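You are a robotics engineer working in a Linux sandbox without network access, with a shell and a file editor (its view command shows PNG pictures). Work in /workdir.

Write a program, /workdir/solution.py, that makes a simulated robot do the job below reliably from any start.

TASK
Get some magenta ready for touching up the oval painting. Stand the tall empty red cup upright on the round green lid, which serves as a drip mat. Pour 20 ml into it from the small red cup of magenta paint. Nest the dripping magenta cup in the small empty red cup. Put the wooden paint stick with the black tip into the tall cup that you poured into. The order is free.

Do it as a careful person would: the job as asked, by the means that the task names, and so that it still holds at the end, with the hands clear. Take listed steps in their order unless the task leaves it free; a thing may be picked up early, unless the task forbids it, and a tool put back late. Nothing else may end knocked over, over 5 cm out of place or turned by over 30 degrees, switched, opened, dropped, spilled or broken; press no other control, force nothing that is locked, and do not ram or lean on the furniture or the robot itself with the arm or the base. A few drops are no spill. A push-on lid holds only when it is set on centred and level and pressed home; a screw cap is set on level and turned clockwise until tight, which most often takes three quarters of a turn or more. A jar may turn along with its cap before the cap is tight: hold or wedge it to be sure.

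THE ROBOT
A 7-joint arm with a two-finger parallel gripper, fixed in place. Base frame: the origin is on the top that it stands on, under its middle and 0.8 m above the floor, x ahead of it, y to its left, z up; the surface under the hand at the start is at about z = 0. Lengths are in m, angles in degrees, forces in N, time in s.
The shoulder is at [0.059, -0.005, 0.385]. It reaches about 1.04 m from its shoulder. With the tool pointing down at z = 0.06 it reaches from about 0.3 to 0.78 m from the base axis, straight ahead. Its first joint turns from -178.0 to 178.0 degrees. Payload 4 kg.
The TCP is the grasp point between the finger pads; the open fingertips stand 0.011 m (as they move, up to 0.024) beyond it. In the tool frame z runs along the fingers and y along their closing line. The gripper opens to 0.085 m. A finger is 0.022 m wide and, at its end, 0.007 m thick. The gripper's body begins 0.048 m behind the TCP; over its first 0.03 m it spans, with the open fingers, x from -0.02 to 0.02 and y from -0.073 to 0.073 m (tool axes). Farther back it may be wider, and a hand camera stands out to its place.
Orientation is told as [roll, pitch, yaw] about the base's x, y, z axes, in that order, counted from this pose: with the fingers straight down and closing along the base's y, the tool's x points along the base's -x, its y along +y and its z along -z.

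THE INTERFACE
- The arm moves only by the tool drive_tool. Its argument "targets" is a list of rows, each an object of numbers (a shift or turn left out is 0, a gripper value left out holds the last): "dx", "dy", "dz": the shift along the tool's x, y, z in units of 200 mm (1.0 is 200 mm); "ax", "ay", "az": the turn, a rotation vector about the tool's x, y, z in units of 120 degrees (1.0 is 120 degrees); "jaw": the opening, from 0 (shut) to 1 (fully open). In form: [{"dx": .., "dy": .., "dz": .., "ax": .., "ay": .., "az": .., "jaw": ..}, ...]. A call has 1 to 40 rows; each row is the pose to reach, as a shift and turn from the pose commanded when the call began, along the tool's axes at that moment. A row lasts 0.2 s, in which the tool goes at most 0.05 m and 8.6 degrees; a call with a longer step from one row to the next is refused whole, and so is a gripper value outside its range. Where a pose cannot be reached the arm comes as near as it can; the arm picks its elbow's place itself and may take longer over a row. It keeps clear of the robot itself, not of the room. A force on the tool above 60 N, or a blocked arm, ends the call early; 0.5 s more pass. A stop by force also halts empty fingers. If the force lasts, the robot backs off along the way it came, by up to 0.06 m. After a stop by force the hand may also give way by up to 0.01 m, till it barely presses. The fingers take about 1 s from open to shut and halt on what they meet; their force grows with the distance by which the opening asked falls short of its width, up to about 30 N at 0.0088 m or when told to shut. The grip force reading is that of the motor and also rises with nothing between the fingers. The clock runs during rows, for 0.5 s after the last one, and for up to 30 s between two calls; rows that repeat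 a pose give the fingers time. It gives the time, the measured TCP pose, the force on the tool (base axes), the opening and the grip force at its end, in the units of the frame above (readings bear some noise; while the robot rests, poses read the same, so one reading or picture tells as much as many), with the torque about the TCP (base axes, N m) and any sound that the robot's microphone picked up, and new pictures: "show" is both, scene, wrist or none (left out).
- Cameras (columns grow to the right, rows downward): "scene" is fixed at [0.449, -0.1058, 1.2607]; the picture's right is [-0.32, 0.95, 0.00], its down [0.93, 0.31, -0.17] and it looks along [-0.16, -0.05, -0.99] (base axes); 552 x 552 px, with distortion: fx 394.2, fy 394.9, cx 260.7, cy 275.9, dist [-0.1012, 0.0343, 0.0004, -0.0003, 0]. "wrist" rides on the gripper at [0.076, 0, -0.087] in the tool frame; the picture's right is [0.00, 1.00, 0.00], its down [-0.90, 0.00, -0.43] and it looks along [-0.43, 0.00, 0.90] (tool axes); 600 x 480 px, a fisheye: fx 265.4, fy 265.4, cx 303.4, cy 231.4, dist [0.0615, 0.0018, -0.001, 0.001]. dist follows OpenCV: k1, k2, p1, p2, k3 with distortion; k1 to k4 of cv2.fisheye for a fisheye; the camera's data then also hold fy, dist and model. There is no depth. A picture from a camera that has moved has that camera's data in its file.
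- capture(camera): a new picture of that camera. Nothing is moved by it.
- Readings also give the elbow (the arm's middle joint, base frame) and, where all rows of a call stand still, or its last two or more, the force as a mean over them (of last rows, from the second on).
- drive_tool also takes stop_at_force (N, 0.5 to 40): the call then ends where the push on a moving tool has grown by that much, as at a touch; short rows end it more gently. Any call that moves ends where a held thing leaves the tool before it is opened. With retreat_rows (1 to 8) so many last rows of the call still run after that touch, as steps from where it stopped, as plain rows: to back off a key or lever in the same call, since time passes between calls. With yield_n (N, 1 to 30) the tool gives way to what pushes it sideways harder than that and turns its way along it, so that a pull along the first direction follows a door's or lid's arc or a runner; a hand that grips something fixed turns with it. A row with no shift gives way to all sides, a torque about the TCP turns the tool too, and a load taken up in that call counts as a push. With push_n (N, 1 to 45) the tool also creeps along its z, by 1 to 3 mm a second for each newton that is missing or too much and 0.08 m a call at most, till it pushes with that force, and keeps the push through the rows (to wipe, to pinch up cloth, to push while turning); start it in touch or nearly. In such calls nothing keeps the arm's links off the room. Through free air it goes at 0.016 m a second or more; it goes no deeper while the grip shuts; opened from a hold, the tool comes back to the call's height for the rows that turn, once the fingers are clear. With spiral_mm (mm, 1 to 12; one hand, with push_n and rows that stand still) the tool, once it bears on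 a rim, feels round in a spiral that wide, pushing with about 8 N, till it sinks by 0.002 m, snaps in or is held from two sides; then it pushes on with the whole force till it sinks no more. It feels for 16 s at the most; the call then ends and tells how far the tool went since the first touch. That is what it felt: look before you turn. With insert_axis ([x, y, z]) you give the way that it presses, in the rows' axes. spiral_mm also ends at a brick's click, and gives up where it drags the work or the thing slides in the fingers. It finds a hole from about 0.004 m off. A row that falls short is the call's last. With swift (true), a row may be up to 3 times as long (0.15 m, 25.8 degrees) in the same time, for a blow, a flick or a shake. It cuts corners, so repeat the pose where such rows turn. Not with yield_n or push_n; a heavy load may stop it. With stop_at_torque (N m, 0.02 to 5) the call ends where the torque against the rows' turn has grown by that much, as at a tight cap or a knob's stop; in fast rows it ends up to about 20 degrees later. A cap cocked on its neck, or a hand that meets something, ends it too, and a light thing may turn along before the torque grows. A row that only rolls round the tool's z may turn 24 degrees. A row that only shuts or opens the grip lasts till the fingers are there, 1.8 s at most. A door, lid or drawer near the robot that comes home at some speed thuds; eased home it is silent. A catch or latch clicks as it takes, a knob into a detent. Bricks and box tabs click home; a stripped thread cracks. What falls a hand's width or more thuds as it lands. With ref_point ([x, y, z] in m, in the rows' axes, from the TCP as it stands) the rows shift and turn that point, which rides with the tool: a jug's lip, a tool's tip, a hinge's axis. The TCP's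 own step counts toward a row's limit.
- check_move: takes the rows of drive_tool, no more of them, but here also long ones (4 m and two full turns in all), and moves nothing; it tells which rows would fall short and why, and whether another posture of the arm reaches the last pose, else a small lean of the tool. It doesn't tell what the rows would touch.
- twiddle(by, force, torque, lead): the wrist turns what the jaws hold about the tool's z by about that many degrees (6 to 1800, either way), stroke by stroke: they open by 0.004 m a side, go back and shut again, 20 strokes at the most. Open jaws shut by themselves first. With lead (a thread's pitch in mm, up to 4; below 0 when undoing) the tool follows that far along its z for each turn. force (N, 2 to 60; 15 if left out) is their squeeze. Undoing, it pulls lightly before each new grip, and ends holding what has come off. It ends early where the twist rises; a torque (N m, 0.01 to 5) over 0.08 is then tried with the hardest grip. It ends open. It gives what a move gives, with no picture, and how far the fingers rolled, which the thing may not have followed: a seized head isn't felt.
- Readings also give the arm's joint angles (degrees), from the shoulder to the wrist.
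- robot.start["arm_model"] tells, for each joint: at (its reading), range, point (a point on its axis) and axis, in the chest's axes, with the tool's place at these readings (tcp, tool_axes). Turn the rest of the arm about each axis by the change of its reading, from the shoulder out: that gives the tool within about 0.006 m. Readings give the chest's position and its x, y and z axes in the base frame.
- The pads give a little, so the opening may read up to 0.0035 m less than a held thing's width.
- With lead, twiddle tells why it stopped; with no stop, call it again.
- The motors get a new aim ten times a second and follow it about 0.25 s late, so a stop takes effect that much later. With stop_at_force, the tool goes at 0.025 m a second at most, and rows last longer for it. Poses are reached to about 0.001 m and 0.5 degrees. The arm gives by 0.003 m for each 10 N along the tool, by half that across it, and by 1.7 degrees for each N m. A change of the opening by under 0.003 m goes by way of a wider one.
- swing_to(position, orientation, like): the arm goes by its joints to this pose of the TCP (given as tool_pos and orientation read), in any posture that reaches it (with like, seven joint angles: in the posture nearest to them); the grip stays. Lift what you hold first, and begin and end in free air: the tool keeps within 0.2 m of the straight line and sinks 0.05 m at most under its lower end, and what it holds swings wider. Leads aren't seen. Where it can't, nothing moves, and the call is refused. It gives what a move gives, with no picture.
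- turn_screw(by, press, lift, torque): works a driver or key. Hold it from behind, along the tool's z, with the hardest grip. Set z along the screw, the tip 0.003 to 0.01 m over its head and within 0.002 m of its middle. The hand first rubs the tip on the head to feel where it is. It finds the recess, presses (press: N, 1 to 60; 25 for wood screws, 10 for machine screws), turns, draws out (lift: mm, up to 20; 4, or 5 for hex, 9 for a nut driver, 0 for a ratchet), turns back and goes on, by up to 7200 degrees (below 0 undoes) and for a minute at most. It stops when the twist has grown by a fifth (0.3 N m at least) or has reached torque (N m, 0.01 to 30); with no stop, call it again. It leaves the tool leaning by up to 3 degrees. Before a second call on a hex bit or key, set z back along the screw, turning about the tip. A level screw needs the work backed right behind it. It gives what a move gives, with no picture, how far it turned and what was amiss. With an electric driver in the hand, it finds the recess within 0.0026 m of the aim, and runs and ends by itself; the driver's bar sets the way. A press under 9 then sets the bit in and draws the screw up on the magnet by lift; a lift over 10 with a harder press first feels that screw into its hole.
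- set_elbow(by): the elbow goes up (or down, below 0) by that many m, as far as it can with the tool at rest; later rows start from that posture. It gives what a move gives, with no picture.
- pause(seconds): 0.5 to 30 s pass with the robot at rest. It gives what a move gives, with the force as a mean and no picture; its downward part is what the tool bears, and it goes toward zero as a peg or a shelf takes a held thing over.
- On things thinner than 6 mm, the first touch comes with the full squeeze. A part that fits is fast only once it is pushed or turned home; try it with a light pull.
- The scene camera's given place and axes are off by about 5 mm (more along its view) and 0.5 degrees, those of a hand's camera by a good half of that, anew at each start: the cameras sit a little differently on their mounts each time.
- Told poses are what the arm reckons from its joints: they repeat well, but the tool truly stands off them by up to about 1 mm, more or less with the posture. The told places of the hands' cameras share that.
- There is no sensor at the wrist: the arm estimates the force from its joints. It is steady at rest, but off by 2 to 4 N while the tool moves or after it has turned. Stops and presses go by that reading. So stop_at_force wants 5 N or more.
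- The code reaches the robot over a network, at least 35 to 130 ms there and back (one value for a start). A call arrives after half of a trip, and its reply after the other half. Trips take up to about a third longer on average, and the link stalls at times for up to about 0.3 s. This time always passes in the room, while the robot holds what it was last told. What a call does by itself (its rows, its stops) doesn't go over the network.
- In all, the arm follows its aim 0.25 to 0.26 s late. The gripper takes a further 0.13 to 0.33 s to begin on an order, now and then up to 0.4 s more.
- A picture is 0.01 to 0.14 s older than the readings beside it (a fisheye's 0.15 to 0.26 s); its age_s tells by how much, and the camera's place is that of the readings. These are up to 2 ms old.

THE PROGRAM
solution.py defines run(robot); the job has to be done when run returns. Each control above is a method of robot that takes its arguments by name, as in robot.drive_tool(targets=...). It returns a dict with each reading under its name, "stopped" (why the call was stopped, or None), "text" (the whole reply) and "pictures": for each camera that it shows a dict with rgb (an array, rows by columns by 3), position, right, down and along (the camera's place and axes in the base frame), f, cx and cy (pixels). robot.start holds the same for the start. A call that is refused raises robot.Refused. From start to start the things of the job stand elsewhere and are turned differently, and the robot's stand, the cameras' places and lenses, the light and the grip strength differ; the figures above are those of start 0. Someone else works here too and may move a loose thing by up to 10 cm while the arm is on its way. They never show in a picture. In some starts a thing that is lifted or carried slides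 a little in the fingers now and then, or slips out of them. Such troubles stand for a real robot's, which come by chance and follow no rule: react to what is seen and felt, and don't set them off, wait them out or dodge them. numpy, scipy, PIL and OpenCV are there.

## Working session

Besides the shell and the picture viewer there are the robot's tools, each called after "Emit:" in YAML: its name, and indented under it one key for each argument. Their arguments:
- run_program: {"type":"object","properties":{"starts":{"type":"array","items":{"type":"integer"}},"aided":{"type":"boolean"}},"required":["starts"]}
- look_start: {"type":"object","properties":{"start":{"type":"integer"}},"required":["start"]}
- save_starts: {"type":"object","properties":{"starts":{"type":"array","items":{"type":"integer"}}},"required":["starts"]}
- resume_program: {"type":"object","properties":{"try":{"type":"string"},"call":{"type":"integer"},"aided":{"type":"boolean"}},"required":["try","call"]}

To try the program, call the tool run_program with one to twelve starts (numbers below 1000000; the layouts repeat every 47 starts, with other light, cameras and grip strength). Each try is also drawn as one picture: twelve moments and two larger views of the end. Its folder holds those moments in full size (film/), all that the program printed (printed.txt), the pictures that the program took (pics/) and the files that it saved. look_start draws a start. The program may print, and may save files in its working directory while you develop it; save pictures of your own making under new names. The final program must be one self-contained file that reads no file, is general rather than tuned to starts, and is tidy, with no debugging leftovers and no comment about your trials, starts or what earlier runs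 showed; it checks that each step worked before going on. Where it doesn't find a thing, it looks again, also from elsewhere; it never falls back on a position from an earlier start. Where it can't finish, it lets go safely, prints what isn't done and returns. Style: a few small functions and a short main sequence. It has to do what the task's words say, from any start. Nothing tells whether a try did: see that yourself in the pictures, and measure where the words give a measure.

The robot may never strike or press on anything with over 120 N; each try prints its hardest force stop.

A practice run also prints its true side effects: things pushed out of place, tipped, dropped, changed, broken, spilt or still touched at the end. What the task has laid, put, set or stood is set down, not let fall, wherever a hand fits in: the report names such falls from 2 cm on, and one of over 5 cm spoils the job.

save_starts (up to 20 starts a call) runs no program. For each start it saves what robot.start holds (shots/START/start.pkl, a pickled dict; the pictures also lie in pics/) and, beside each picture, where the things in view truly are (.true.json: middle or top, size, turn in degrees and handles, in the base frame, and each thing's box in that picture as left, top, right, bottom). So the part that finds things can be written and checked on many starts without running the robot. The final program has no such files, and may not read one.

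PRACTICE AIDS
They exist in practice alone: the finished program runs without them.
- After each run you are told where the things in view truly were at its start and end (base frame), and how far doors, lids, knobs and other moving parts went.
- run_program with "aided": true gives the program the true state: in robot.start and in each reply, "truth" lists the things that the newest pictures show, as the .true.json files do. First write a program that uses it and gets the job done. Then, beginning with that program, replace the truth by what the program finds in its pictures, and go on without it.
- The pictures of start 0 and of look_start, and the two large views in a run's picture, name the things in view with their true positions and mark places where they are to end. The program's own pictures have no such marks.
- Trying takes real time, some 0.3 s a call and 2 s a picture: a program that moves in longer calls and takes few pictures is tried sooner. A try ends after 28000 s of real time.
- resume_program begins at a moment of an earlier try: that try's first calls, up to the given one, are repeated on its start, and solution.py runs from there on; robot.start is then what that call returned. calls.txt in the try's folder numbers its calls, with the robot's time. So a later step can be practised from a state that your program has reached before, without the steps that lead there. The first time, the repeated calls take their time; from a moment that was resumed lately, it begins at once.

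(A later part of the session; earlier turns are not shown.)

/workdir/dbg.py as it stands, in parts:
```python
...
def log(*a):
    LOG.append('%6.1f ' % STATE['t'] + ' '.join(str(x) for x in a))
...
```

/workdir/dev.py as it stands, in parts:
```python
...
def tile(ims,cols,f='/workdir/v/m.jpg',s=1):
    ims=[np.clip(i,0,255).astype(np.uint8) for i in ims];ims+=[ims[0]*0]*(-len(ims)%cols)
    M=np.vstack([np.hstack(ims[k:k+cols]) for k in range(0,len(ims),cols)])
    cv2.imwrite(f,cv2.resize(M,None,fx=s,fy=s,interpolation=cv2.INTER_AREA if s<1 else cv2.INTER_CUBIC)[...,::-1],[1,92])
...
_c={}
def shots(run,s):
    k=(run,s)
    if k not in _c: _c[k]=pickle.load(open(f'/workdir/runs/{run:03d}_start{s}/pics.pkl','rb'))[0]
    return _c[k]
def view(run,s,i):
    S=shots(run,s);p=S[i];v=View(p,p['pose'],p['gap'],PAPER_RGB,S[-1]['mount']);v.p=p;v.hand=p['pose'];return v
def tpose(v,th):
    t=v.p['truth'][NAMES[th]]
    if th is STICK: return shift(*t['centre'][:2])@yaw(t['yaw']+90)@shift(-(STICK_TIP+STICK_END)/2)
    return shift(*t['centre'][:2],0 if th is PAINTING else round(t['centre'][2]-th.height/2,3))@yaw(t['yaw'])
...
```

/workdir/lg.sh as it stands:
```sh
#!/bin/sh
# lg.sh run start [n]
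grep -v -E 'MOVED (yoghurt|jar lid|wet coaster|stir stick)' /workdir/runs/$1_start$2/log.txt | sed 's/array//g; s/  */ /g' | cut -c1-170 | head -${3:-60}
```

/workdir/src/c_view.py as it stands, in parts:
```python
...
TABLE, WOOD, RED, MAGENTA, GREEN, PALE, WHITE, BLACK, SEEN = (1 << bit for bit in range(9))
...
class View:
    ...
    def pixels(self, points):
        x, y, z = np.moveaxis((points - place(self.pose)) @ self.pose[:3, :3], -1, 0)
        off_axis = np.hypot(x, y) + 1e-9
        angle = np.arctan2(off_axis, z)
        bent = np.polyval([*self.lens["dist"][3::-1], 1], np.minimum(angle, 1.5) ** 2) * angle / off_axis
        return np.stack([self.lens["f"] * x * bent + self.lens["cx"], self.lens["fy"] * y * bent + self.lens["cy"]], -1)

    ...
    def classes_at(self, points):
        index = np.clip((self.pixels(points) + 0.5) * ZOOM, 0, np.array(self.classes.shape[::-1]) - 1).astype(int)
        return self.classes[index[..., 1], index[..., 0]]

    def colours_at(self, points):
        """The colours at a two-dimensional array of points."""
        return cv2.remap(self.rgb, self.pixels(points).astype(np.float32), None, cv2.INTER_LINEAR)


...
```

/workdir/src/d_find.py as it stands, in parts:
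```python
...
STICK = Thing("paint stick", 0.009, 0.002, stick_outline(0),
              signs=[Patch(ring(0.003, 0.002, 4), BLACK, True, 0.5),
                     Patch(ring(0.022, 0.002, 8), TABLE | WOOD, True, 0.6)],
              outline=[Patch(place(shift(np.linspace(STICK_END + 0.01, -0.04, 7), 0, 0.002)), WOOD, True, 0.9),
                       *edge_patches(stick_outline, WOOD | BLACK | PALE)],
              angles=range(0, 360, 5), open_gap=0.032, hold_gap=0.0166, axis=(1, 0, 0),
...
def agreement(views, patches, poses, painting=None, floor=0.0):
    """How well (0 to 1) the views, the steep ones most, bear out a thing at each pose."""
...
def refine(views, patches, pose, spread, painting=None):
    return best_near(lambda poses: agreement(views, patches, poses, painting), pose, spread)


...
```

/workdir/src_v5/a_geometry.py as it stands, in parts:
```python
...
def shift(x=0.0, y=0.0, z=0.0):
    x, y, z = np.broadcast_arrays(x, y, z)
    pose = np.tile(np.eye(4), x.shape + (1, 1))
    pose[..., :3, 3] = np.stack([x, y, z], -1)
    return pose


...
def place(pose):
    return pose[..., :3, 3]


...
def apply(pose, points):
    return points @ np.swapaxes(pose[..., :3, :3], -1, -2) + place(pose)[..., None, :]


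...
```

Emit:
run_program:
  starts: [38,41,1,2,4,5,6,7,11,12,17,18]
  aided: true

```text
start 38: the program ran to its end; ended at 416 s after 227 calls; force stops 0; side effects: none; picture: runs/049_start38/film.png
truly, at the start (base frame, m): mixing cup middle [0.977, -0.306, 0.043], turned 34.0 degrees; tub lid middle [0.25, -0.218, 0.005], turned -12.0 degrees; cup of magenta paint middle [0.547, -0.136, 0.024], turned 37.0 degrees; spare paint cup middle [0.441, -0.143, 0.024], turned 45.0 degrees; paint stick middle [0.342, -0.372, 0.001], turned 23.0 degrees; cup of black paint middle [0.552, -0.29, 0.043], turned -45.0 degrees; oval painting middle [0.347, 0.039, 0.063], turned -60.0 degrees; cup of purple paint middle [0.619, -0.201, 0.024], turned -114.0 degrees
truly, at the end (base frame, m): mixing cup middle [0.25, -0.217, 0.053], turned 66.0 degrees; tub lid middle [0.25, -0.218, 0.005], turned -12.0 degrees; cup of magenta paint middle [0.448, -0.165, 0.052], turned -25.0 degrees; spare paint cup middle [0.448, -0.165, 0.024], turned 44.0 degrees; paint stick middle [0.246, -0.234, 0.078], turned -15.0 degrees; yoghurt pot middle [0.308, -0.014, 0.03], turned -145.0 degrees; oval painting middle [0.347, 0.039, 0.063], turned -60.0 degrees
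truly, parts that move: blower switch slides from 0 (shut) to 9 (open) mm: 0 at the start, 0 to 0 on the way, 0 at the end; spinner platter turns from 0 (shut) to 360 (open) degrees: 0 at the start, 0 to 0 on the way, 0 at the end; kitchen scale tare button slides from 0 (shut) to 2 (open) mm: -0 at the start, -0 to -0 on the way, -0 at the end; medium pump slides from 0 (shut) to 13 (open) mm: -0 at the start, -0 to -0 on the way, -0 at the end; small spray bottle trigger turns from 0 (shut) to 20 (open) degrees: -0 at the start, -0 to -0 on the way, -0 at the end; dial turns from 0 (shut) to 355 (open) degrees: 0 at the start, 0 to 0 on the way, 0 at the end; spinner knob turns from 0 (shut) to 90 (open) degrees: 0 at the start, 0 to 0 on the way, 0 at the end
stand_tall_cup: the tall cup is no longer where it was

start 41: the program ran to its end; ended at 401 s after 204 calls; force stops 0; side effects: none; picture: runs/049_start41/film.png
truly, at the start (base frame, m): mixing cup middle [0.864, -0.333, 0.043], turned 86.0 degrees; tub lid middle [0.084, -0.21, 0.005], turned -30.0 degrees; cup of magenta paint middle [0.648, -0.104, 0.024], turned -167.0 degrees; spare paint cup middle [0.299, -0.416, 0.024], turned -76.0 degrees; paint stick middle [0.55, -0.66, 0.001], turned 29.0 degrees; yoghurt pot middle [0.558, 0.039, 0.03], turned 98.0 degrees; jar lid middle [0.672, 0.248, 0.092], turned -53.0 degrees; yoghurt pot middle [0.526, 0.168, 0.03], turned 161.0 degrees; jar lid middle [0.583, 0.346, 0.092], turned -23.0 degrees; oval painting middle [0.347, -0.032, 0.063], turned -60.0 degrees; varnish jar middle [0.672, 0.248, 0.048], turned -53.0 degrees; jar lid middle [0.51, 0.388, 0.092], turned -41.0 degrees; jar of black paint middle [0.583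, 0.346, 0.048], turned -23.0 degrees; stir stick middle [0.74, 0.14, 0.001], turned -44.0 degrees; stir stick middle [0.769, 0.117, 0.001], turned -50.0 degrees; jar of purple paint middle [0.51, 0.388, 0.048], turned -41.0 degrees
truly, at the end (base frame, m): mixing cup middle [0.085, -0.211, 0.053], turned 106.0 degrees; tub lid middle [0.084, -0.21, 0.005], turned -30.0 degrees; cup of magenta paint middle [0.299, -0.416, 0.051], turned 144.0 degrees; spare paint cup middle [0.299, -0.416, 0.024], turned -75.0 degrees; paint stick middle [0.103, -0.209, 0.078], turned 97.0 degrees; yoghurt pot middle [0.308, -0.085, 0.03], turned -145.0 degrees; oval painting middle [0.347, -0.032, 0.063], turned -60.0 degrees
truly, parts that move: blower switch slides from 0 (shut) to 9 (open) mm: 0 at the start, 0 to 0 on the way, 0 at the end; spinner platter turns from 0 (shut) to 360 (open) degrees: 0 at the start, 0 to 0 on the way, 0 at the end; spinner knob turns from 0 (shut) to 90 (open) degrees: 0 at the start, 0 to 0 on the way, 0 at the end; medium pump slides from 0 (shut) to 13 (open) mm: -0 at the start, -0 to -0 on the way, -0 at the end; small spray bottle trigger turns from 0 (shut) to 20 (open) degrees: -0 at the start, -0 to -0 on the way, -0 at the end; kitchen scale tare button slides from 0 (shut) to 2 (open) mm: -0 at the start, -0 to -0 on the way, -0 at the end; dial turns from 0 (shut) to 355 (open) degrees: 0 at the start, 0 to 0 on the way, 0 at the end
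add_stick: the paint stick is no longer where it was
add_stick: stopped in row 17: the held thing left the tool; the commanded pose is now the measured one

start 1: the program ran to its end; ended at 333 s after 174 calls; force stops 0; side effects: none; picture: runs/049_start1/film.png
truly, at the start (base frame, m): mixing cup middle [0.696, -0.027, 0.043], turned -73.0 degrees; tub lid middle [0.241, -0.409, 0.005], turned -96.0 degrees; cup of magenta paint middle [0.622, -0.107, 0.024], turned 157.0 degrees; spare paint cup middle [0.477, -0.188, 0.024], turned 93.0 degrees; paint stick middle [0.362, -0.484, 0.001], turned -32.0 degrees; cup of black paint middle [0.552, -0.36, 0.043], turned -45.0 degrees; yoghurt pot middle [0.308, -0.085, 0.03], turned -145.0 degrees; cup of purple paint middle [0.619, -0.272, 0.024], turned -114.0 degrees; oval painting middle [0.347, -0.032, 0.063], turned -60.0 degrees
truly, at the end (base frame, m): mixing cup middle [0.243, -0.407, 0.053], turned -133.0 degrees; tub lid middle [0.241, -0.409, 0.005], turned -96.0 degrees; cup of magenta paint middle [0.492, -0.202, 0.051], turned 104.0 degrees; spare paint cup middle [0.492, -0.202, 0.024], turned 94.0 degrees; paint stick middle [0.26, -0.398, 0.078], turned 119.0 degrees; yoghurt pot middle [0.308, -0.085, 0.03], turned -145.0 degrees
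truly, parts that move: blower switch slides from 0 (shut) to 9 (open) mm: 0 at the start, 0 to 0 on the way, 0 at the end; spinner platter turns from 0 (shut) to 360 (open) degrees: 0 at the start, 0 to 0 on the way, 0 at the end; spinner knob turns from 0 (shut) to 90 (open) degrees: 0 at the start, 0 to 0 on the way, 0 at the end; kitchen scale tare button slides from 0 (shut) to 2 (open) mm: -0 at the start, -0 to -0 on the way, -0 at the end

start 2: the program ran to its end; ended at 303 s after 156 calls; force stops 0; side effects: none; picture: runs/049_start2/film.png
truly, at the start (base frame, m): mixing cup middle [0.813, 0.483, 0.043], turned 112.0 degrees; tub lid middle [0.41, -0.026, 0.005], turned -126.0 degrees; cup of magenta paint middle [0.578, 0.319, 0.024], turned 159.0 degrees; spare paint cup middle [0.525, 0.123, 0.024], turned 55.0 degrees; paint stick middle [0.754, 0.083, 0.001], turned 99.0 degrees
truly, at the end (base frame, m): mixing cup middle [0.414, -0.025, 0.053], turned 31.0 degrees; tub lid middle [0.41, -0.026, 0.005], turned -126.0 degrees; cup of magenta paint middle [0.524, 0.122, 0.053], turned 158.0 degrees; spare paint cup middle [0.524, 0.122, 0.024], turned 54.0 degrees; paint stick middle [0.426, -0.011, 0.078], turned 139.0 degrees; yoghurt pot middle [0.327, 0.207, 0.03], turned -100.0 degrees
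truly, parts that move: blower switch slides from 0 (shut) to 9 (open) mm: 0 at the start, 0 to 0 on the way, 0 at the end; medium pump slides from 0 (shut) to 13 (open) mm: -0 at the start, -0 to -0 on the way, -0 at the end; small spray bottle trigger turns from 0 (shut) to 20 (open) degrees: -0 at the start, -0 to -0 on the way, -0 at the end; kitchen scale tare button slides from 0 (shut) to 2 (open) mm: -0 at the start, -0 to -0 on the way, -0 at the end; dial turns from 0 (shut) to 355 (open) degrees: 0 at the start, 0 to 0 on the way, 0 at the end

start 4: the program ran to its end; ended at 346 s after 179 calls; force stops 0; side effects: none; picture: runs/049_start4/film.png
truly, at the start (base frame, m): mixing cup middle [0.863, -0.278, 0.043], turned 64.0 degrees; tub lid middle [0.32, -0.348, 0.005], turned -160.0 degrees; cup of magenta paint middle [0.586, -0.133, 0.024], turned -19.0 degrees; spare paint cup middle [0.528, -0.384, 0.024], turned -144.0 degrees; paint stick middle [0.524, -0.471, 0.001], turned -142.0 degrees; oval painting middle [0.382, 0.003, 0.063], turned -60.0 degrees; cup of black paint middle [0.587, -0.325, 0.043], turned -45.0 degrees; cup of purple paint middle [0.654, -0.237, 0.024], turned -114.0 degrees
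truly, at the end (base frame, m): mixing cup middle [0.32, -0.348, 0.053], turned 64.0 degrees; tub lid middle [0.32, -0.348, 0.005], turned -160.0 degrees; cup of magenta paint middle [0.528, -0.386, 0.053], turned 5.0 degrees; spare paint cup middle [0.529, -0.386, 0.024], turned -144.0 degrees; paint stick middle [0.304, -0.356, 0.078], turned -60.0 degrees; yoghurt pot middle [0.343, -0.049, 0.03], turned -145.0 degrees
truly, parts that move: blower switch slides from 0 (shut) to 9 (open) mm: 0 at the start, 0 to 0 on the way, 0 at the end; spinner platter turns from 0 (shut) to 360 (open) degrees: 0 at the start, 0 to 0 on the way, 0 at the end; spinner knob turns from 0 (shut) to 90 (open) degrees: 0 at the start, 0 to 0 on the way, 0 at the end; medium pump slides from 0 (shut) to 13 (open) mm: -0 at the start, -0 to -0 on the way, -0 at the end; small spray bottle trigger turns from 0 (shut) to 20 (open) degrees: -0 at the start, -0 to -0 on the way, -0 at the end; kitchen scale tare button slides from 0 (shut) to 2 (open) mm: -0 at the start, -0 to -0 on the way, -0 at the end; dial turns from 0 (shut) to 355 (open) degrees: 0 at the start, 0 to 0 on the way, 0 at the end

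start 5: the program ran to its end; ended at 322 s after 159 calls; force stops 0; side effects: none; picture: runs/049_start5/film.png
truly, at the start (base frame, m): mixing cup middle [0.901, -0.307, 0.043], turned 56.0 degrees; tub lid middle [0.228, -0.218, 0.005], turned -50.0 degrees; cup of magenta paint middle [0.671, -0.056, 0.024], turned -37.0 degrees; spare paint cup middle [0.325, -0.322, 0.024], turned -39.0 degrees; paint stick middle [0.349, -0.473, 0.001], turned 7.0 degrees; oval painting middle [0.347, -0.032, 0.063], turned -60.0 degrees; yoghurt pot middle [0.558, 0.039, 0.03], turned 98.0 degrees; yoghurt pot middle [0.526, 0.168, 0.03], turned 161.0 degrees; jar lid middle [0.672, 0.248, 0.092], turned -53.0 degrees; jar lid middle [0.583, 0.346, 0.092], turned -23.0 degrees; varnish jar middle [0.672, 0.248, 0.048], turned -53.0 degrees; cup of yellow paint middle [0.679, -0.205, 0.024], turned -115.0 degrees
truly, at the end (base frame, m): mixing cup middle [0.221, -0.221, 0.053], turned 95.0 degrees; tub lid middle [0.228, -0.218, 0.005], turned -50.0 degrees; cup of magenta paint middle [0.327, -0.324, 0.051], turned -36.0 degrees; spare paint cup middle [0.327, -0.324, 0.024], turned -39.0 degrees; paint stick middle [0.24, -0.219, 0.078], turned 96.0 degrees; yoghurt pot middle [0.308, -0.085, 0.03], turned -145.0 degrees; oval painting middle [0.347, -0.032, 0.063], turned -60.0 degrees
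truly, parts that move: blower switch slides from 0 (shut) to 9 (open) mm: 0 at the start, 0 to 0 on the way, 0 at the end; spinner platter turns from 0 (shut) to 360 (open) degrees: 0 at the start, 0 to 0 on the way, 0 at the end; spinner knob turns from 0 (shut) to 90 (open) degrees: 0 at the start, 0 to 0 on the way, 0 at the end; medium pump slides from 0 (shut) to 13 (open) mm: -0 at the start, -0 to -0 on the way, -0 at the end; small spray bottle trigger turns from 0 (shut) to 20 (open) degrees: -0 at the start, -0 to -0 on the way, -0 at the end; kitchen scale tare button slides from 0 (shut) to 2 (open) mm: -0 at the start, -0 to -0 on the way, -0 at the end; dial turns from 0 (shut) to 355 (open) degrees: 0 at the start, 0 to 0 on the way, 0 at the end

start 6: the program ran to its end; ended at 299 s after 158 calls; force stops 0; side effects: none; picture: runs/049_start6/film.png
truly, at the start (base frame, m): mixing cup middle [0.883, -0.295, 0.043], turned 85.0 degrees; tub lid middle [0.32, -0.392, 0.005], turned 132.0 degrees; cup of magenta paint middle [0.762, 0.043, 0.024], turned -132.0 degrees; spare paint cup middle [0.366, -0.256, 0.024], turned -47.0 degrees; paint stick middle [0.447, -0.549, 0.001], turned 88.0 degrees; yoghurt pot middle [0.562, 0.204, 0.03], turned 161.0 degrees; yoghurt pot middle [0.594, 0.075, 0.03], turned 98.0 degrees; oval painting middle [0.382, 0.003, 0.063], turned -60.0 degrees; jar lid middle [0.707, 0.283, 0.092], turned -53.0 degrees; jar lid middle [0.618, 0.382, 0.092], turned -23.0 degrees; jar lid middle [0.545, 0.423, 0.092], turned -41.0 degrees; varnish jar middle [0.707, 0.283, 0.048], turned -53.0 degrees; jar of black paint middle [0.618, 0.382, 0.048], turned -23.0 degrees; jar of purple paint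 middle [0.545, 0.423, 0.048], turned -41.0 degrees
truly, at the end (base frame, m): mixing cup middle [0.321, -0.389, 0.053], turned 23.0 degrees; tub lid middle [0.32, -0.392, 0.005], turned 132.0 degrees; cup of magenta paint middle [0.366, -0.256, 0.053], turned -130.0 degrees; spare paint cup middle [0.366, -0.256, 0.024], turned -47.0 degrees; paint stick middle [0.34, -0.386, 0.078], turned 106.0 degrees; yoghurt pot middle [0.343, -0.049, 0.03], turned -145.0 degrees
truly, parts that move: blower switch slides from 0 (shut) to 9 (open) mm: 0 at the start, 0 to 0 on the way, 0 at the end; spinner platter turns from 0 (shut) to 360 (open) degrees: 0 at the start, 0 to 0 on the way, 0 at the end; spinner knob turns from 0 (shut) to 90 (open) degrees: 0 at the start, 0 to 0 on the way, 0 at the end; medium pump slides from 0 (shut) to 13 (open) mm: -0 at the start, -0 to -0 on the way, -0 at the end; small spray bottle trigger turns from 0 (shut) to 20 (open) degrees: -0 at the start, -0 to -0 on the way, -0 at the end; kitchen scale tare button slides from 0 (shut) to 2 (open) mm: -0 at the start, -0 to -0 on the way, -0 at the end; dial turns from 0 (shut) to 355 (open) degrees: 0 at the start, 0 to 0 on the way, 0 at the end

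start 7: the program ran to its end; ended at 410 s after 226 calls; force stops 0; side effects: none; picture: runs/049_start7/film.png
truly, at the start (base frame, m): mixing cup middle [0.818, -0.173, 0.043], turned -179.0 degrees; tub lid middle [0.409, -0.139, 0.005], turned -43.0 degrees; cup of magenta paint middle [0.609, 0.071, 0.024], turned -172.0 degrees; spare paint cup middle [0.482, -0.379, 0.024], turned 51.0 degrees; paint stick middle [0.24, -0.282, 0.001], turned 20.0 degrees; cup of black paint middle [0.516, -0.254, 0.043], turned -45.0 degrees
truly, at the end (base frame, m): mixing cup middle [0.41, -0.146, 0.053], turned -119.0 degrees; tub lid middle [0.41, -0.145, 0.005], turned -43.0 degrees; cup of magenta paint middle [0.484, -0.379, 0.052], turned -178.0 degrees; spare paint cup middle [0.484, -0.379, 0.024], turned 47.0 degrees; paint stick middle [0.24, -0.282, 0.001], turned 20.0 degrees; yoghurt pot middle [0.523, 0.145, 0.03], turned 98.0 degrees; oval painting middle [0.311, 0.074, 0.063], turned -60.0 degrees; yoghurt pot middle [0.491, 0.274, 0.03], turned 161.0 degrees; jar lid middle [0.636, 0.354, 0.092], turned -53.0 degrees; varnish jar middle [0.636, 0.354, 0.048], turned -53.0 degrees; jar lid middle [0.548, 0.452, 0.092], turned -23.0 degrees; cup of yellow paint middle [0.644, -0.099, 0.024], turned -115.0 degrees; stir stick middle [0.705, 0.246, 0.001], turned -44.0 degrees; stir stick middle [0.733, 0.223, 0.001], turned -50.0 degrees
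truly, parts that move: blower switch slides from 0 (shut) to 9 (open) mm: 0 at the start, 0 to 0 on the way, 0 at the end; kitchen scale tare button slides from 0 (shut) to 2 (open) mm: -0 at the start, -0 to -0 on the way, -0 at the end; medium pump slides from 0 (shut) to 13 (open) mm: -0 at the start, -0 to -0 on the way, -0 at the end; small spray bottle trigger turns from 0 (shut) to 20 (open) degrees: -0 at the start, -0 to -0 on the way, -0 at the end; dial turns from 0 (shut) to 355 (open) degrees: 0 at the start, 0 to 0 on the way, 0 at the end
add_stick: the hand has no clear way there
add_stick: the paint stick is no longer where it was
add_stick: the hand has no clear way there
add_stick: the hand has no clear way there
add_stick: the hand has no clear way there
Not done: add_stick

start 11: the program ran to its end; ended at 376 s after 185 calls; force stops 0; side effects: none; picture: runs/049_start11/film.png
truly, at the start (base frame, m): mixing cup middle [0.855, -0.254, 0.043], turned -111.0 degrees; tub lid middle [0.271, -0.348, 0.005], turned -105.0 degrees; cup of magenta paint middle [0.687, -0.01, 0.024], turned 33.0 degrees; spare paint cup middle [0.457, -0.172, 0.024], turned -140.0 degrees; paint stick middle [0.344, -0.184, 0.001], turned -153.0 degrees; oval painting middle [0.347, 0.039, 0.063], turned -60.0 degrees; yoghurt pot middle [0.558, 0.11, 0.03], turned 98.0 degrees; yoghurt pot middle [0.526, 0.239, 0.03], turned 161.0 degrees; jar lid middle [0.672, 0.318, 0.092], turned -53.0 degrees; jar lid middle [0.583, 0.417, 0.092], turned -23.0 degrees
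truly, at the end (base frame, m): mixing cup middle [0.27, -0.35, 0.053], turned -120.0 degrees; tub lid middle [0.271, -0.348, 0.005], turned -105.0 degrees; cup of magenta paint middle [0.456, -0.172, 0.051], turned -44.0 degrees; spare paint cup middle [0.456, -0.172, 0.024], turned -141.0 degrees; paint stick middle [0.289, -0.348, 0.078], turned 95.0 degrees; yoghurt pot middle [0.308, -0.01, 0.03], turned -145.0 degrees
truly, parts that move: blower switch slides from 0 (shut) to 9 (open) mm: 0 at the start, 0 to 0 on the way, 0 at the end; spinner platter turns from 0 (shut) to 360 (open) degrees: 0 at the start, 0 to 0 on the way, 0 at the end; medium pump slides from 0 (shut) to 13 (open) mm: -0 at the start, -0 to -0 on the way, -0 at the end; small spray bottle trigger turns from 0 (shut) to 20 (open) degrees: -0 at the start, -0 to -0 on the way, -0 at the end; kitchen scale tare button slides from 0 (shut) to 2 (open) mm: -0 at the start, -0 to -0 on the way, -0 at the end; dial turns from 0 (shut) to 355 (open) degrees: 0 at the start, 0 to 0 on the way, 0 at the end

start 12: the program ran to its end; ended at 314 s after 157 calls; force stops 0; side effects: none; picture: runs/049_start12/film.png
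truly, at the start (base frame, m): mixing cup middle [0.842, -0.159, 0.043], turned 165.0 degrees; tub lid middle [0.279, -0.206, 0.005], turned -105.0 degrees; cup of magenta paint middle [0.733, 0.082, 0.024], turned 41.0 degrees; spare paint cup middle [0.422, -0.227, 0.024], turned 116.0 degrees; paint stick middle [0.456, -0.484, 0.001], turned 177.0 degrees; cup of black paint middle [0.552, -0.29, 0.043], turned -45.0 degrees; oval painting middle [0.347, 0.039, 0.063], turned -60.0 degrees; cup of purple paint middle [0.619, -0.201, 0.024], turned -114.0 degrees; cup of yellow paint middle [0.679, -0.134, 0.024], turned -115.0 degrees
truly, at the end (base frame, m): mixing cup middle [0.28, -0.209, 0.053], turned 156.0 degrees; tub lid middle [0.279, -0.206, 0.005], turned -105.0 degrees; cup of magenta paint middle [0.422, -0.227, 0.052], turned 41.0 degrees; spare paint cup middle [0.422, -0.227, 0.024], turned 116.0 degrees; paint stick middle [0.289, -0.193, 0.078], turned 157.0 degrees; yoghurt pot middle [0.308, -0.014, 0.03], turned -145.0 degrees; oval painting middle [0.347, 0.039, 0.063], turned -60.0 degrees
truly, parts that move: blower switch slides from 0 (shut) to 9 (open) mm: 0 at the start, 0 to 0 on the way, 0 at the end; spinner platter turns from 0 (shut) to 360 (open) degrees: 0 at the start, 0 to 0 on the way, 0 at the end; medium pump slides from 0 (shut) to 13 (open) mm: -0 at the start, -0 to -0 on the way, -0 at the end; small spray bottle trigger turns from 0 (shut) to 20 (open) degrees: -0 at the start, -0 to -0 on the way, -0 at the end; kitchen scale tare button slides from 0 (shut) to 2 (open) mm: -0 at the start, -0 to -0 on the way, -0 at the end; dial turns from 0 (shut) to 355 (open) degrees: 0 at the start, 0 to 0 on the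 way, 0 at the end

start 17: the program ran to its end; ended at 342 s after 186 calls; force stops 0; side effects: none; picture: runs/049_start17/film.png
truly, at the start (base frame, m): mixing cup middle [0.891, -0.199, 0.043], turned 92.0 degrees; tub lid middle [0.318, -0.387, 0.005], turned 29.0 degrees; cup of magenta paint middle [0.395, -0.174, 0.024], turned 124.0 degrees; spare paint cup middle [0.28, -0.144, 0.024], turned -144.0 degrees; paint stick middle [0.458, -0.503, 0.001], turned -77.0 degrees; oval painting middle [0.347, 0.039, 0.063], turned -60.0 degrees; yoghurt pot middle [0.558, 0.11, 0.03], turned 98.0 degrees; yoghurt pot middle [0.526, 0.239, 0.03], turned 161.0 degrees; jar lid middle [0.672, 0.318, 0.092], turned -53.0 degrees; jar lid middle [0.583, 0.417, 0.092], turned -23.0 degrees; jar lid middle [0.51, 0.459, 0.092], turned -41.0 degrees; varnish jar middle [0.672, 0.318, 0.048], turned -53.0 degrees
truly, at the end (base frame, m): mixing cup middle [0.323, -0.379, 0.053], turned -7.0 degrees; tub lid middle [0.318, -0.387, 0.005], turned 29.0 degrees; cup of magenta paint middle [0.279, -0.144, 0.052], turned 114.0 degrees; spare paint cup middle [0.279, -0.144, 0.024], turned -144.0 degrees; paint stick middle [0.308, -0.389, 0.078], turned -59.0 degrees; yoghurt pot middle [0.308, -0.014, 0.03], turned -145.0 degrees
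truly, parts that move: blower switch slides from 0 (shut) to 9 (open) mm: 0 at the start, 0 to 0 on the way, 0 at the end; spinner platter turns from 0 (shut) to 360 (open) degrees: 0 at the start, 0 to 0 on the way, 0 at the end; kitchen scale tare button slides from 0 (shut) to 2 (open) mm: -0 at the start, -0 to -0 on the way, -0 at the end; medium pump slides from 0 (shut) to 13 (open) mm: -0 at the start, -0 to -0 on the way, -0 at the end; small spray bottle trigger turns from 0 (shut) to 20 (open) degrees: -0 at the start, -0 to -0 on the way, -0 at the end; dial turns from 0 (shut) to 355 (open) degrees: 0 at the start, 0 to 0 on the way, 0 at the end
stand_tall_cup: the tall cup is no longer where it was

start 18: the program ran to its end; ended at 470 s after 236 calls; force stops 0; side effects: none; picture: runs/049_start18/film.png
truly, at the start (base frame, m): mixing cup middle [0.931, -0.173, 0.043], turned -7.0 degrees; tub lid middle [0.196, -0.306, 0.005], turned -161.0 degrees; cup of magenta paint middle [0.498, -0.17, 0.024], turned 36.0 degrees; spare paint cup middle [0.648, -0.015, 0.024], turned 120.0 degrees; paint stick middle [0.349, -0.356, 0.001], turned 79.0 degrees; cup of black paint middle [0.552, -0.29, 0.043], turned -45.0 degrees; cup of purple paint middle [0.619, -0.201, 0.024], turned -114.0 degrees
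truly, at the end (base frame, m): mixing cup middle [0.197, -0.309, 0.053], turned -128.0 degrees; tub lid middle [0.196, -0.306, 0.005], turned -161.0 degrees; cup of magenta paint middle [0.647, -0.017, 0.053], turned 101.0 degrees; spare paint cup middle [0.647, -0.017, 0.024], turned 120.0 degrees; paint stick middle [0.19, -0.327, 0.077], turned -21.0 degrees; yoghurt pot middle [0.308, -0.014, 0.03], turned -145.0 degrees
truly, parts that move: blower switch slides from 0 (shut) to 9 (open) mm: 0 at the start, 0 to 0 on the way, 0 at the end; spinner platter turns from 0 (shut) to 360 (open) degrees: 0 at the start, 0 to 0 on the way, 0 at the end; kitchen scale tare button slides from 0 (shut) to 2 (open) mm: -0 at the start, -0 to -0 on the way, -0 at the end; medium pump slides from 0 (shut) to 13 (open) mm: -0 at the start, -0 to -0 on the way, -0 at the end; small spray bottle trigger turns from 0 (shut) to 20 (open) degrees: -0 at the start, -0 to -0 on the way, -0 at the end; dial turns from 0 (shut) to 355 (open) degrees: 0 at the start, 0 to 0 on the way, 0 at the end
stand_tall_cup: the tall cup is no longer where it was
pour_paint: the magenta cup sits askew in the fingers
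```

```bash
cd /workdir
cat > sm.sh <<'EOF'
#!/bin/sh
# sm.sh run: one line per start
for d in /workdir/runs/$1_start*; do echo "${d##*start}: $(grep -E 'tipped|volume|TROUBLE|SLID|slid|shows|real [0-9]+s$' $d/log.txt | grep -v -E 'took|mount' | sed -E 's/^ *[0-9.]+ //; s/volume pic [0-9]+ ([0-9]+\.[0-9]).*/vol \1/; s/hold (.{5}).*SLID/\1-SLID/; s/.*TROUBLE (.{38}).*/!\1/' | tr '\n' ';')"; done
EOF
chmod +x sm.sh; ./sm.sh 049; ./lg.sh 049 7 200 | grep -A40 'confirm magenta.*pic [45][0-9]' | tail -42
```

```text
1: tipped 61;vol 17.3;paint-SLID;stick shows True;real 772s;
11: tipped 61;vol 19.1;approach TROUBLE the hand has no clear way there;grasp TROUBLE the hand has no clear way there;slid paint stick [-0.11  0.    0.  ];stick shows True;real 851s;
12: tipped 60;vol 18.4;stick shows True;real 779s;
17: !the tall cup is no longer where it was;tipped 62;vol 20.7;paint-SLID;stick shows True;real 806s;
18: !the tall cup is no longer where it was;!the magenta cup sits askew in the fing;tipped 59;vol 16.3;tipped 64;vol 21.1;stick shows True;real 1117s;
2: tipped 61;vol 17.5;stick shows True;real 780s;
38: !the tall cup is no longer where it was;tipped 60;vol 17.1;stick shows True;real 843s;
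4: tipped 60;vol 16.7;approach TROUBLE the hand has no clear way there;grasp TROUBLE the hand has no clear way there;slid paint stick [-0.095  0.055  0.   ];stick shows True;real 888s;
41: tipped 61;vol 19.5;approach TROUBLE the hand has no clear way there;grasp TROUBLE the hand has no clear way there;!the paint stick is no longer where it ;approach TROUBLE the hand has no clear way there;grasp TROUBLE the hand has no clear way there;slid paint stick [-0.055  0.095  0.   ];stick shows True;real 849s;
5: tipped 60;vol 17.7;stick shows True;real 764s;
6: tipped 61;vol 20.5;stick shows True;real 762s;
7: slid green lid [ 0.002 -0.007  0.   ];tipped 60;vol 17.9;approach TROUBLE the hand has no clear way there;grasp TROUBLE the hand has no clear way there;approach TROUBLE the hand has no clear way there;slide TROUBLE the hand has no clear way there;approach TROUBLE the hand has no clear way there;grasp TROUBLE the hand has no clear way there;!the paint stick is no longer where it ;approach TROUBLE the hand has no clear way there;grasp TROUBLE the hand has no clear way there;approach TROUBLE the hand has no clear way there;slide TROUBLE the hand has no clear way there;approach TROUBLE the hand has no clear way there;grasp TROUBLE the hand has no clear way there;approach TROUBLE the hand has no clear way there;slide TROUBLE the hand has no clear way there;approach TROUBLE the hand has no clear way there;grasp TROUBLE the hand has no clear way there;approach TROUBLE the hand has no clear way there;slide TROUBLE the hand has no clear way there;real 932s;
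```

```bash
cd /workdir && ./lg.sh 049 7 300 | tail -48 | head -30; python3 - <<'EOF'
exec(open('/workdir/dev.py').read())
S=shots(49,7); print(len(S))
tile([view(49,7,i).rgb for i in (38,39,40,41,42,43)],3,s=.8)
EOF
```

```text
 230.3 tipped 60
 241.2 hold magenta cup pic 36 gap 0.0448 track 0.81 [ 0.4 -0.2 0. ] [-0. -0.1 -0.1] err (([-0.6, 1.5, -1.2]), 1) nom 1 
 241.2 confirm tall cup pic 36 True 1.00 (([-0.6, 1. , -0.5]), 0)
 241.2 volume pic 36 17.931504396908977
 252.2 approach #0/108 cost 0.00 swivel 43 tilt 0 q [-52 44 -8 90 7 47 42] 
 252.2 hold magenta cup pic 37 gap 0.0444 track 0.84 [-0.4 0.3 -0.7] [ 0. 0.6 -0.1] err (([-1.1, -0.1, -1. ]), 0) nom 1 
 252.2 confirm small empty cup pic 37 True 1.00 (([1.2, 0.7, 0. ]), 0)
 262.3 stop: stopped in row 18: the force on the tool changed by as much as was ask [0.4841, -0.3789, 0.0766]
 267.6 released
 267.6 confirm magenta cup pic 38 True 0.68 (([-1.3, 1.5, -2. ]), 0)
 278.2 search paint stick pic 40 0.55 (([ 66.4, 526.5, -1. ]), 0)
 282.0 unwind
 285.6 approach TROUBLE the hand has no clear way there
 285.6 grasp TROUBLE the hand has no clear way there
 289.5 approach TROUBLE the hand has no clear way there
 289.5 slide TROUBLE the hand has no clear way there
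 295.9 unwind
 302.0 search paint stick pic 42 0.53 (([ 68. , 526.4, -1. ]), 0)
 305.7 unwind
 309.2 approach TROUBLE the hand has no clear way there
 309.2 grasp TROUBLE the hand has no clear way there
 318.9 approach #0/1 cost 15.93 swivel -155 tilt 30 q [ 78 60 37 93 -19 62 -136] 
 318.9 confirm paint stick pic 43 False 0.00 (([ 68. , 526.4, -1. ]), 0)
 318.9 slide TROUBLE the paint stick is no longer where it was
 334.9 unwind
 340.1 search paint stick pic 45 0.54 (([ 68.7, 526.7, -1. ]), 0)
 343.8 unwind
 347.5 approach TROUBLE the hand has no clear way there
 347.5 grasp TROUBLE the hand has no clear way there
 351.4 approach TROUBLE the hand has no clear way there
50
```

View /workdir/v/m.jpg

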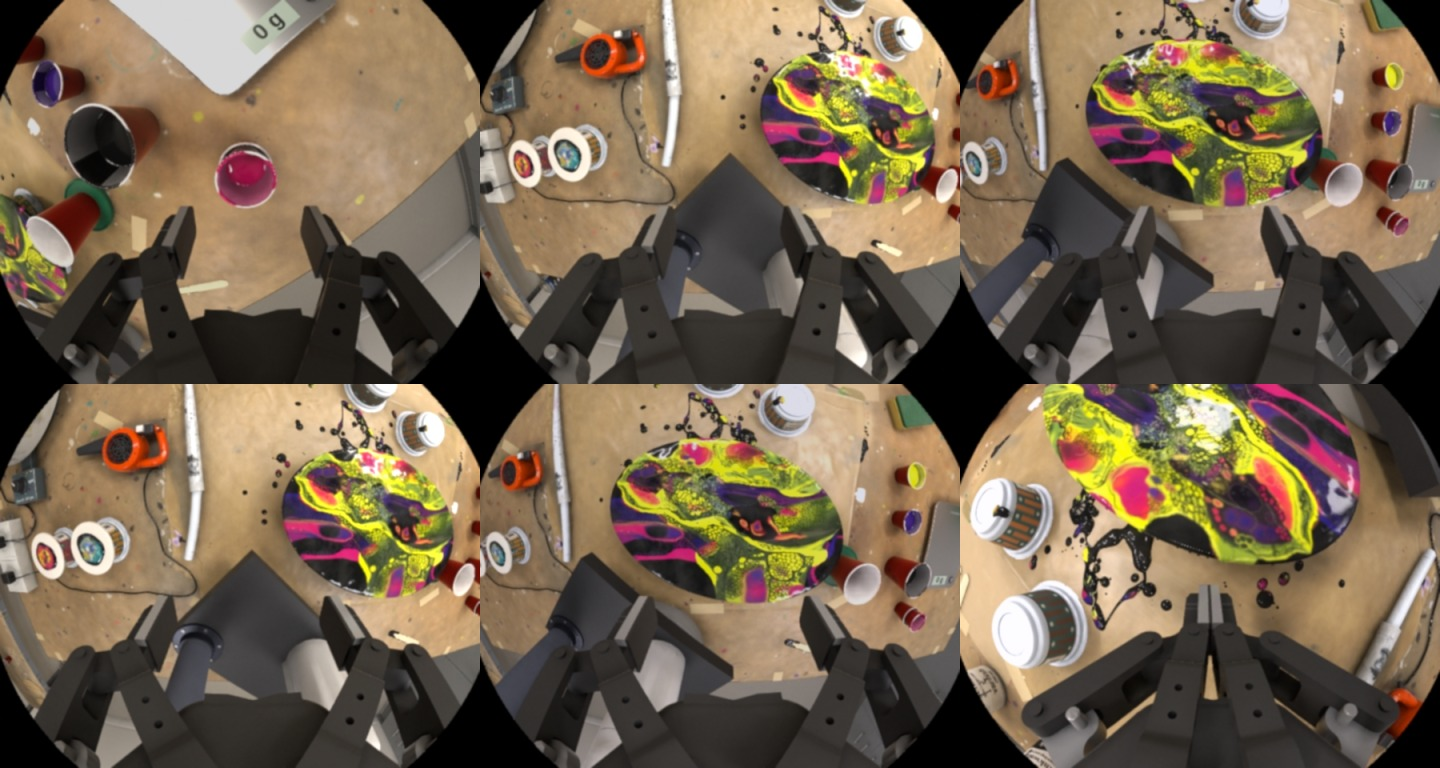

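```bash
cd /workdir && grep -h 'search paint stick pic 9' runs/049_*/log.txt | cut -c1-100; cat > t34.py <<'EOF'
exec(open('dev.py').read())
V=[view(49,7,i) for i in range(10)]; S=shots(49,7); pa=S[-1]['poses']['painting']
false=S[-1]['poses']['paint stick']; true=tpose(view(49,7,20),STICK)
ims=[]
for P in (true,false):
    p,sc=refine(V,STICK.signs+STICK.outline,P,[.004,.004,0,0,0,3],pa)
    print(sc,[round(float(agreement(V,[q],p[None],pa)[0]),2) for q in STICK.signs+STICK.outline])
    g=apply(p,place(shift(np.arange(-.16,.03,.001)[:,None],np.arange(-.03,.03,.001),.002)).reshape(-1,3)).reshape(-1,60,3)
    for f in (lambda v:v.rgb,paint):
        ims+=[cv2.remap(f(v),v.pixels(g).astype(np.float32),None,cv2.INTER_LINEAR) for v in V]
tile(ims,20,s=1.3)
EOF
python3 t34.py
```

```text
  40.2 search paint stick pic 9 0.70 (array([-0.8, -2. , -1. ]), 0)
  45.8 search paint stick pic 9 0.70 (array([-0.6,  1.3, -1. ]), 0)
  44.0 search paint stick pic 9 0.72 (array([-0.3,  0.6, -1. ]), 0)
  42.7 search paint stick pic 9 0.70 (array([-1.8, -1.5, -1. ]), 0)
  42.4 search paint stick pic 9 0.78 (array([-1.1, -0.4, -1. ]), 0)
  43.5 search paint stick pic 9 0.65 (array([-0.4, -1.4, -1. ]), 0)
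  43.7 search paint stick pic 9 0.74 (array([ 0.2,  1.1, -1. ]), 0)
  44.0 search paint stick pic 9 0.66 (array([-2.2, -0.9, -1. ]), 0)
  45.1 search paint stick pic 9 0.71 (array([ 0.7, -1.5, -1. ]), 0)
  44.4 search paint stick pic 9 0.69 (array([ 0.1,  1.2, -1. ]), 0)
  43.2 search paint stick pic 9 0.74 (array([ 2.4,  0.4, -1. ]), 0)
  39.7 search paint stick pic 9 0.25 (array([ 53.9, 507.9,  -1. ]), 0)
0.0607717635817448 [1.0, 1.0, 0.15, 0.66, 0.59]
0.1180920407436663 [1.0, 1.0, 0.48, 0.35, 0.7]
```

View /workdir/v/m.jpg

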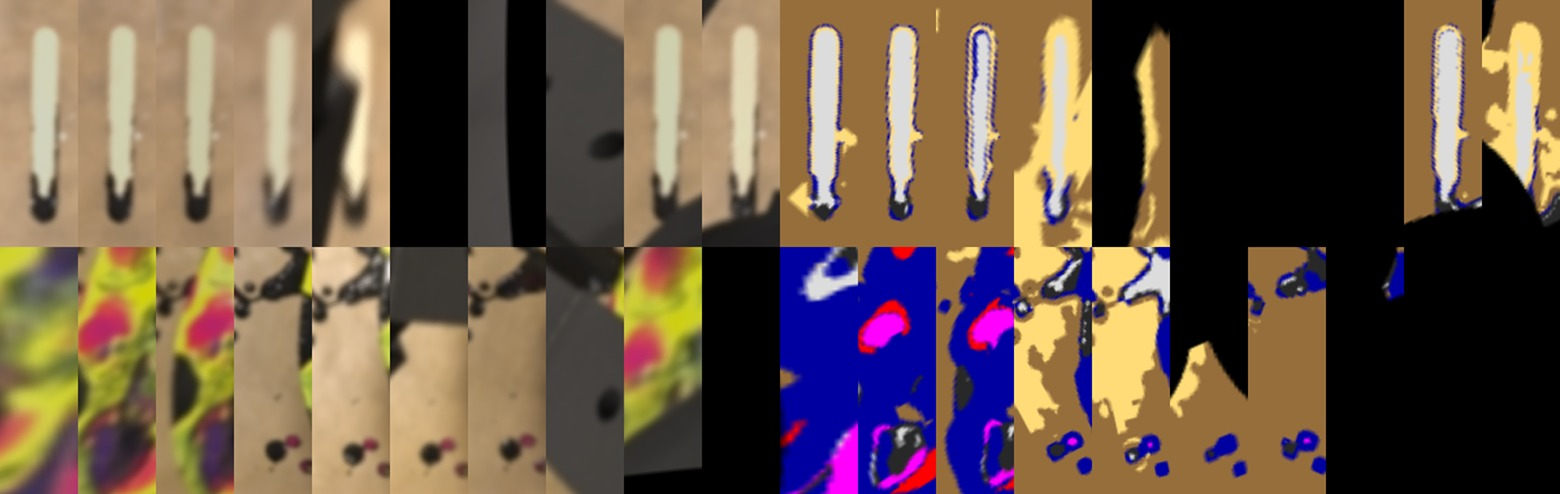

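```bash
cd /workdir && cat > t35.py <<'EOF'
exec(open('dev.py').read())
for d in sorted(glob.glob('runs/04[179]_start*')):
    run,s=int(d[5:8]),int(d.split('start')[1]); S=shots(run,s)
    P=tpose(view(run,s,12),STICK); pts=apply(P,place(shift(np.linspace(-.12,-.05,8),0,.002)))
    best=None
    for i in range(10):
        v=view(run,s,i)
        if (v.classes_at(pts)&SEEN>0).all():
            w=(place(v.pose)-pts[4]); w=w[2]/norm(w)
            if best is None or w>best[0]: best=(w,v)
    v=best[1]; px=v.pixels(pts).round().astype(int); raw=np.median(v.p['rgb'][px[:,1],px[:,0]],0)
    h=cv2.cvtColor(np.median(v.colours_at(pts[None]),1)[None],cv2.COLOR_RGB2HSV)[0,0]
    print(s,'paper',v.paper.round().astype(int),'stick',raw.astype(int),'h%.0f s%.2f v%.0f'%tuple(h)); _c.clear()
EOF
python3 t35.py | sort -n -u
```

```text
1 paper [159 131  96] stick [218 199 166] h37 s0.24 v232
2 paper [172 145 109] stick [233 218 184] h38 s0.25 v228
4 paper [177 145 105] stick [231 210 172] h39 s0.24 v219
5 paper [152 126  93] stick [209 189 160] h35 s0.24 v230
6 paper [154 128  92] stick [208 191 156] h36 s0.24 v228
7 paper [205 169 120] stick [255 254 206] h58 s0.17 v209
8 paper [173 143 108] stick [231 212 181] h37 s0.24 v224
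10 paper [174 148 113] stick [242 229 196] h39 s0.25 v234
11 paper [180 152 111] stick [235 215 180] h34 s0.26 v219
12 paper [169 134  96] stick [228 198 161] h36 s0.25 v228
13 paper [175 145 109] stick [240 221 190] h38 s0.23 v231
14 paper [190 163 123] stick [249 241 210] h40 s0.22 v220
16 paper [176 148 107] stick [251 229 191] h35 s0.25 v239
17 paper [178 146 109] stick [237 216 184] h38 s0.24 v224
18 paper [159 133  98] stick [220 202 170] h37 s0.24 v233
26 paper [144 122  93] stick [194 176 152] h35 s0.27 v227
38 paper [156 127  94] stick [214 193 161] h36 s0.25 v231
39 paper [144 120  89] stick [193 175 148] h35 s0.25 v225
41 paper [189 154 110] stick [243 215 175] h35 s0.26 v216
60 paper [170 140 103] stick [236 216 181] h38 s0.23 v233
61 paper [160 131  97] stick [213 196 165] h38 s0.24 v225
63 paper [152 129  96] stick [218 202 172] h35 s0.25 v242
68 paper [179 154 118] stick [237 225 196] h36 s0.25 v223
79 paper [192 159 118] stick [254 236 204] h38 s0.21 v223
83 paper [194 164 124] stick [255 248 215] h45 s0.21 v220
84 paper [177 147 107] stick [246 226 189] h37 s0.23 v234
88 paper [160 140 106] stick [214 204 175] h35 s0.25 v225
```

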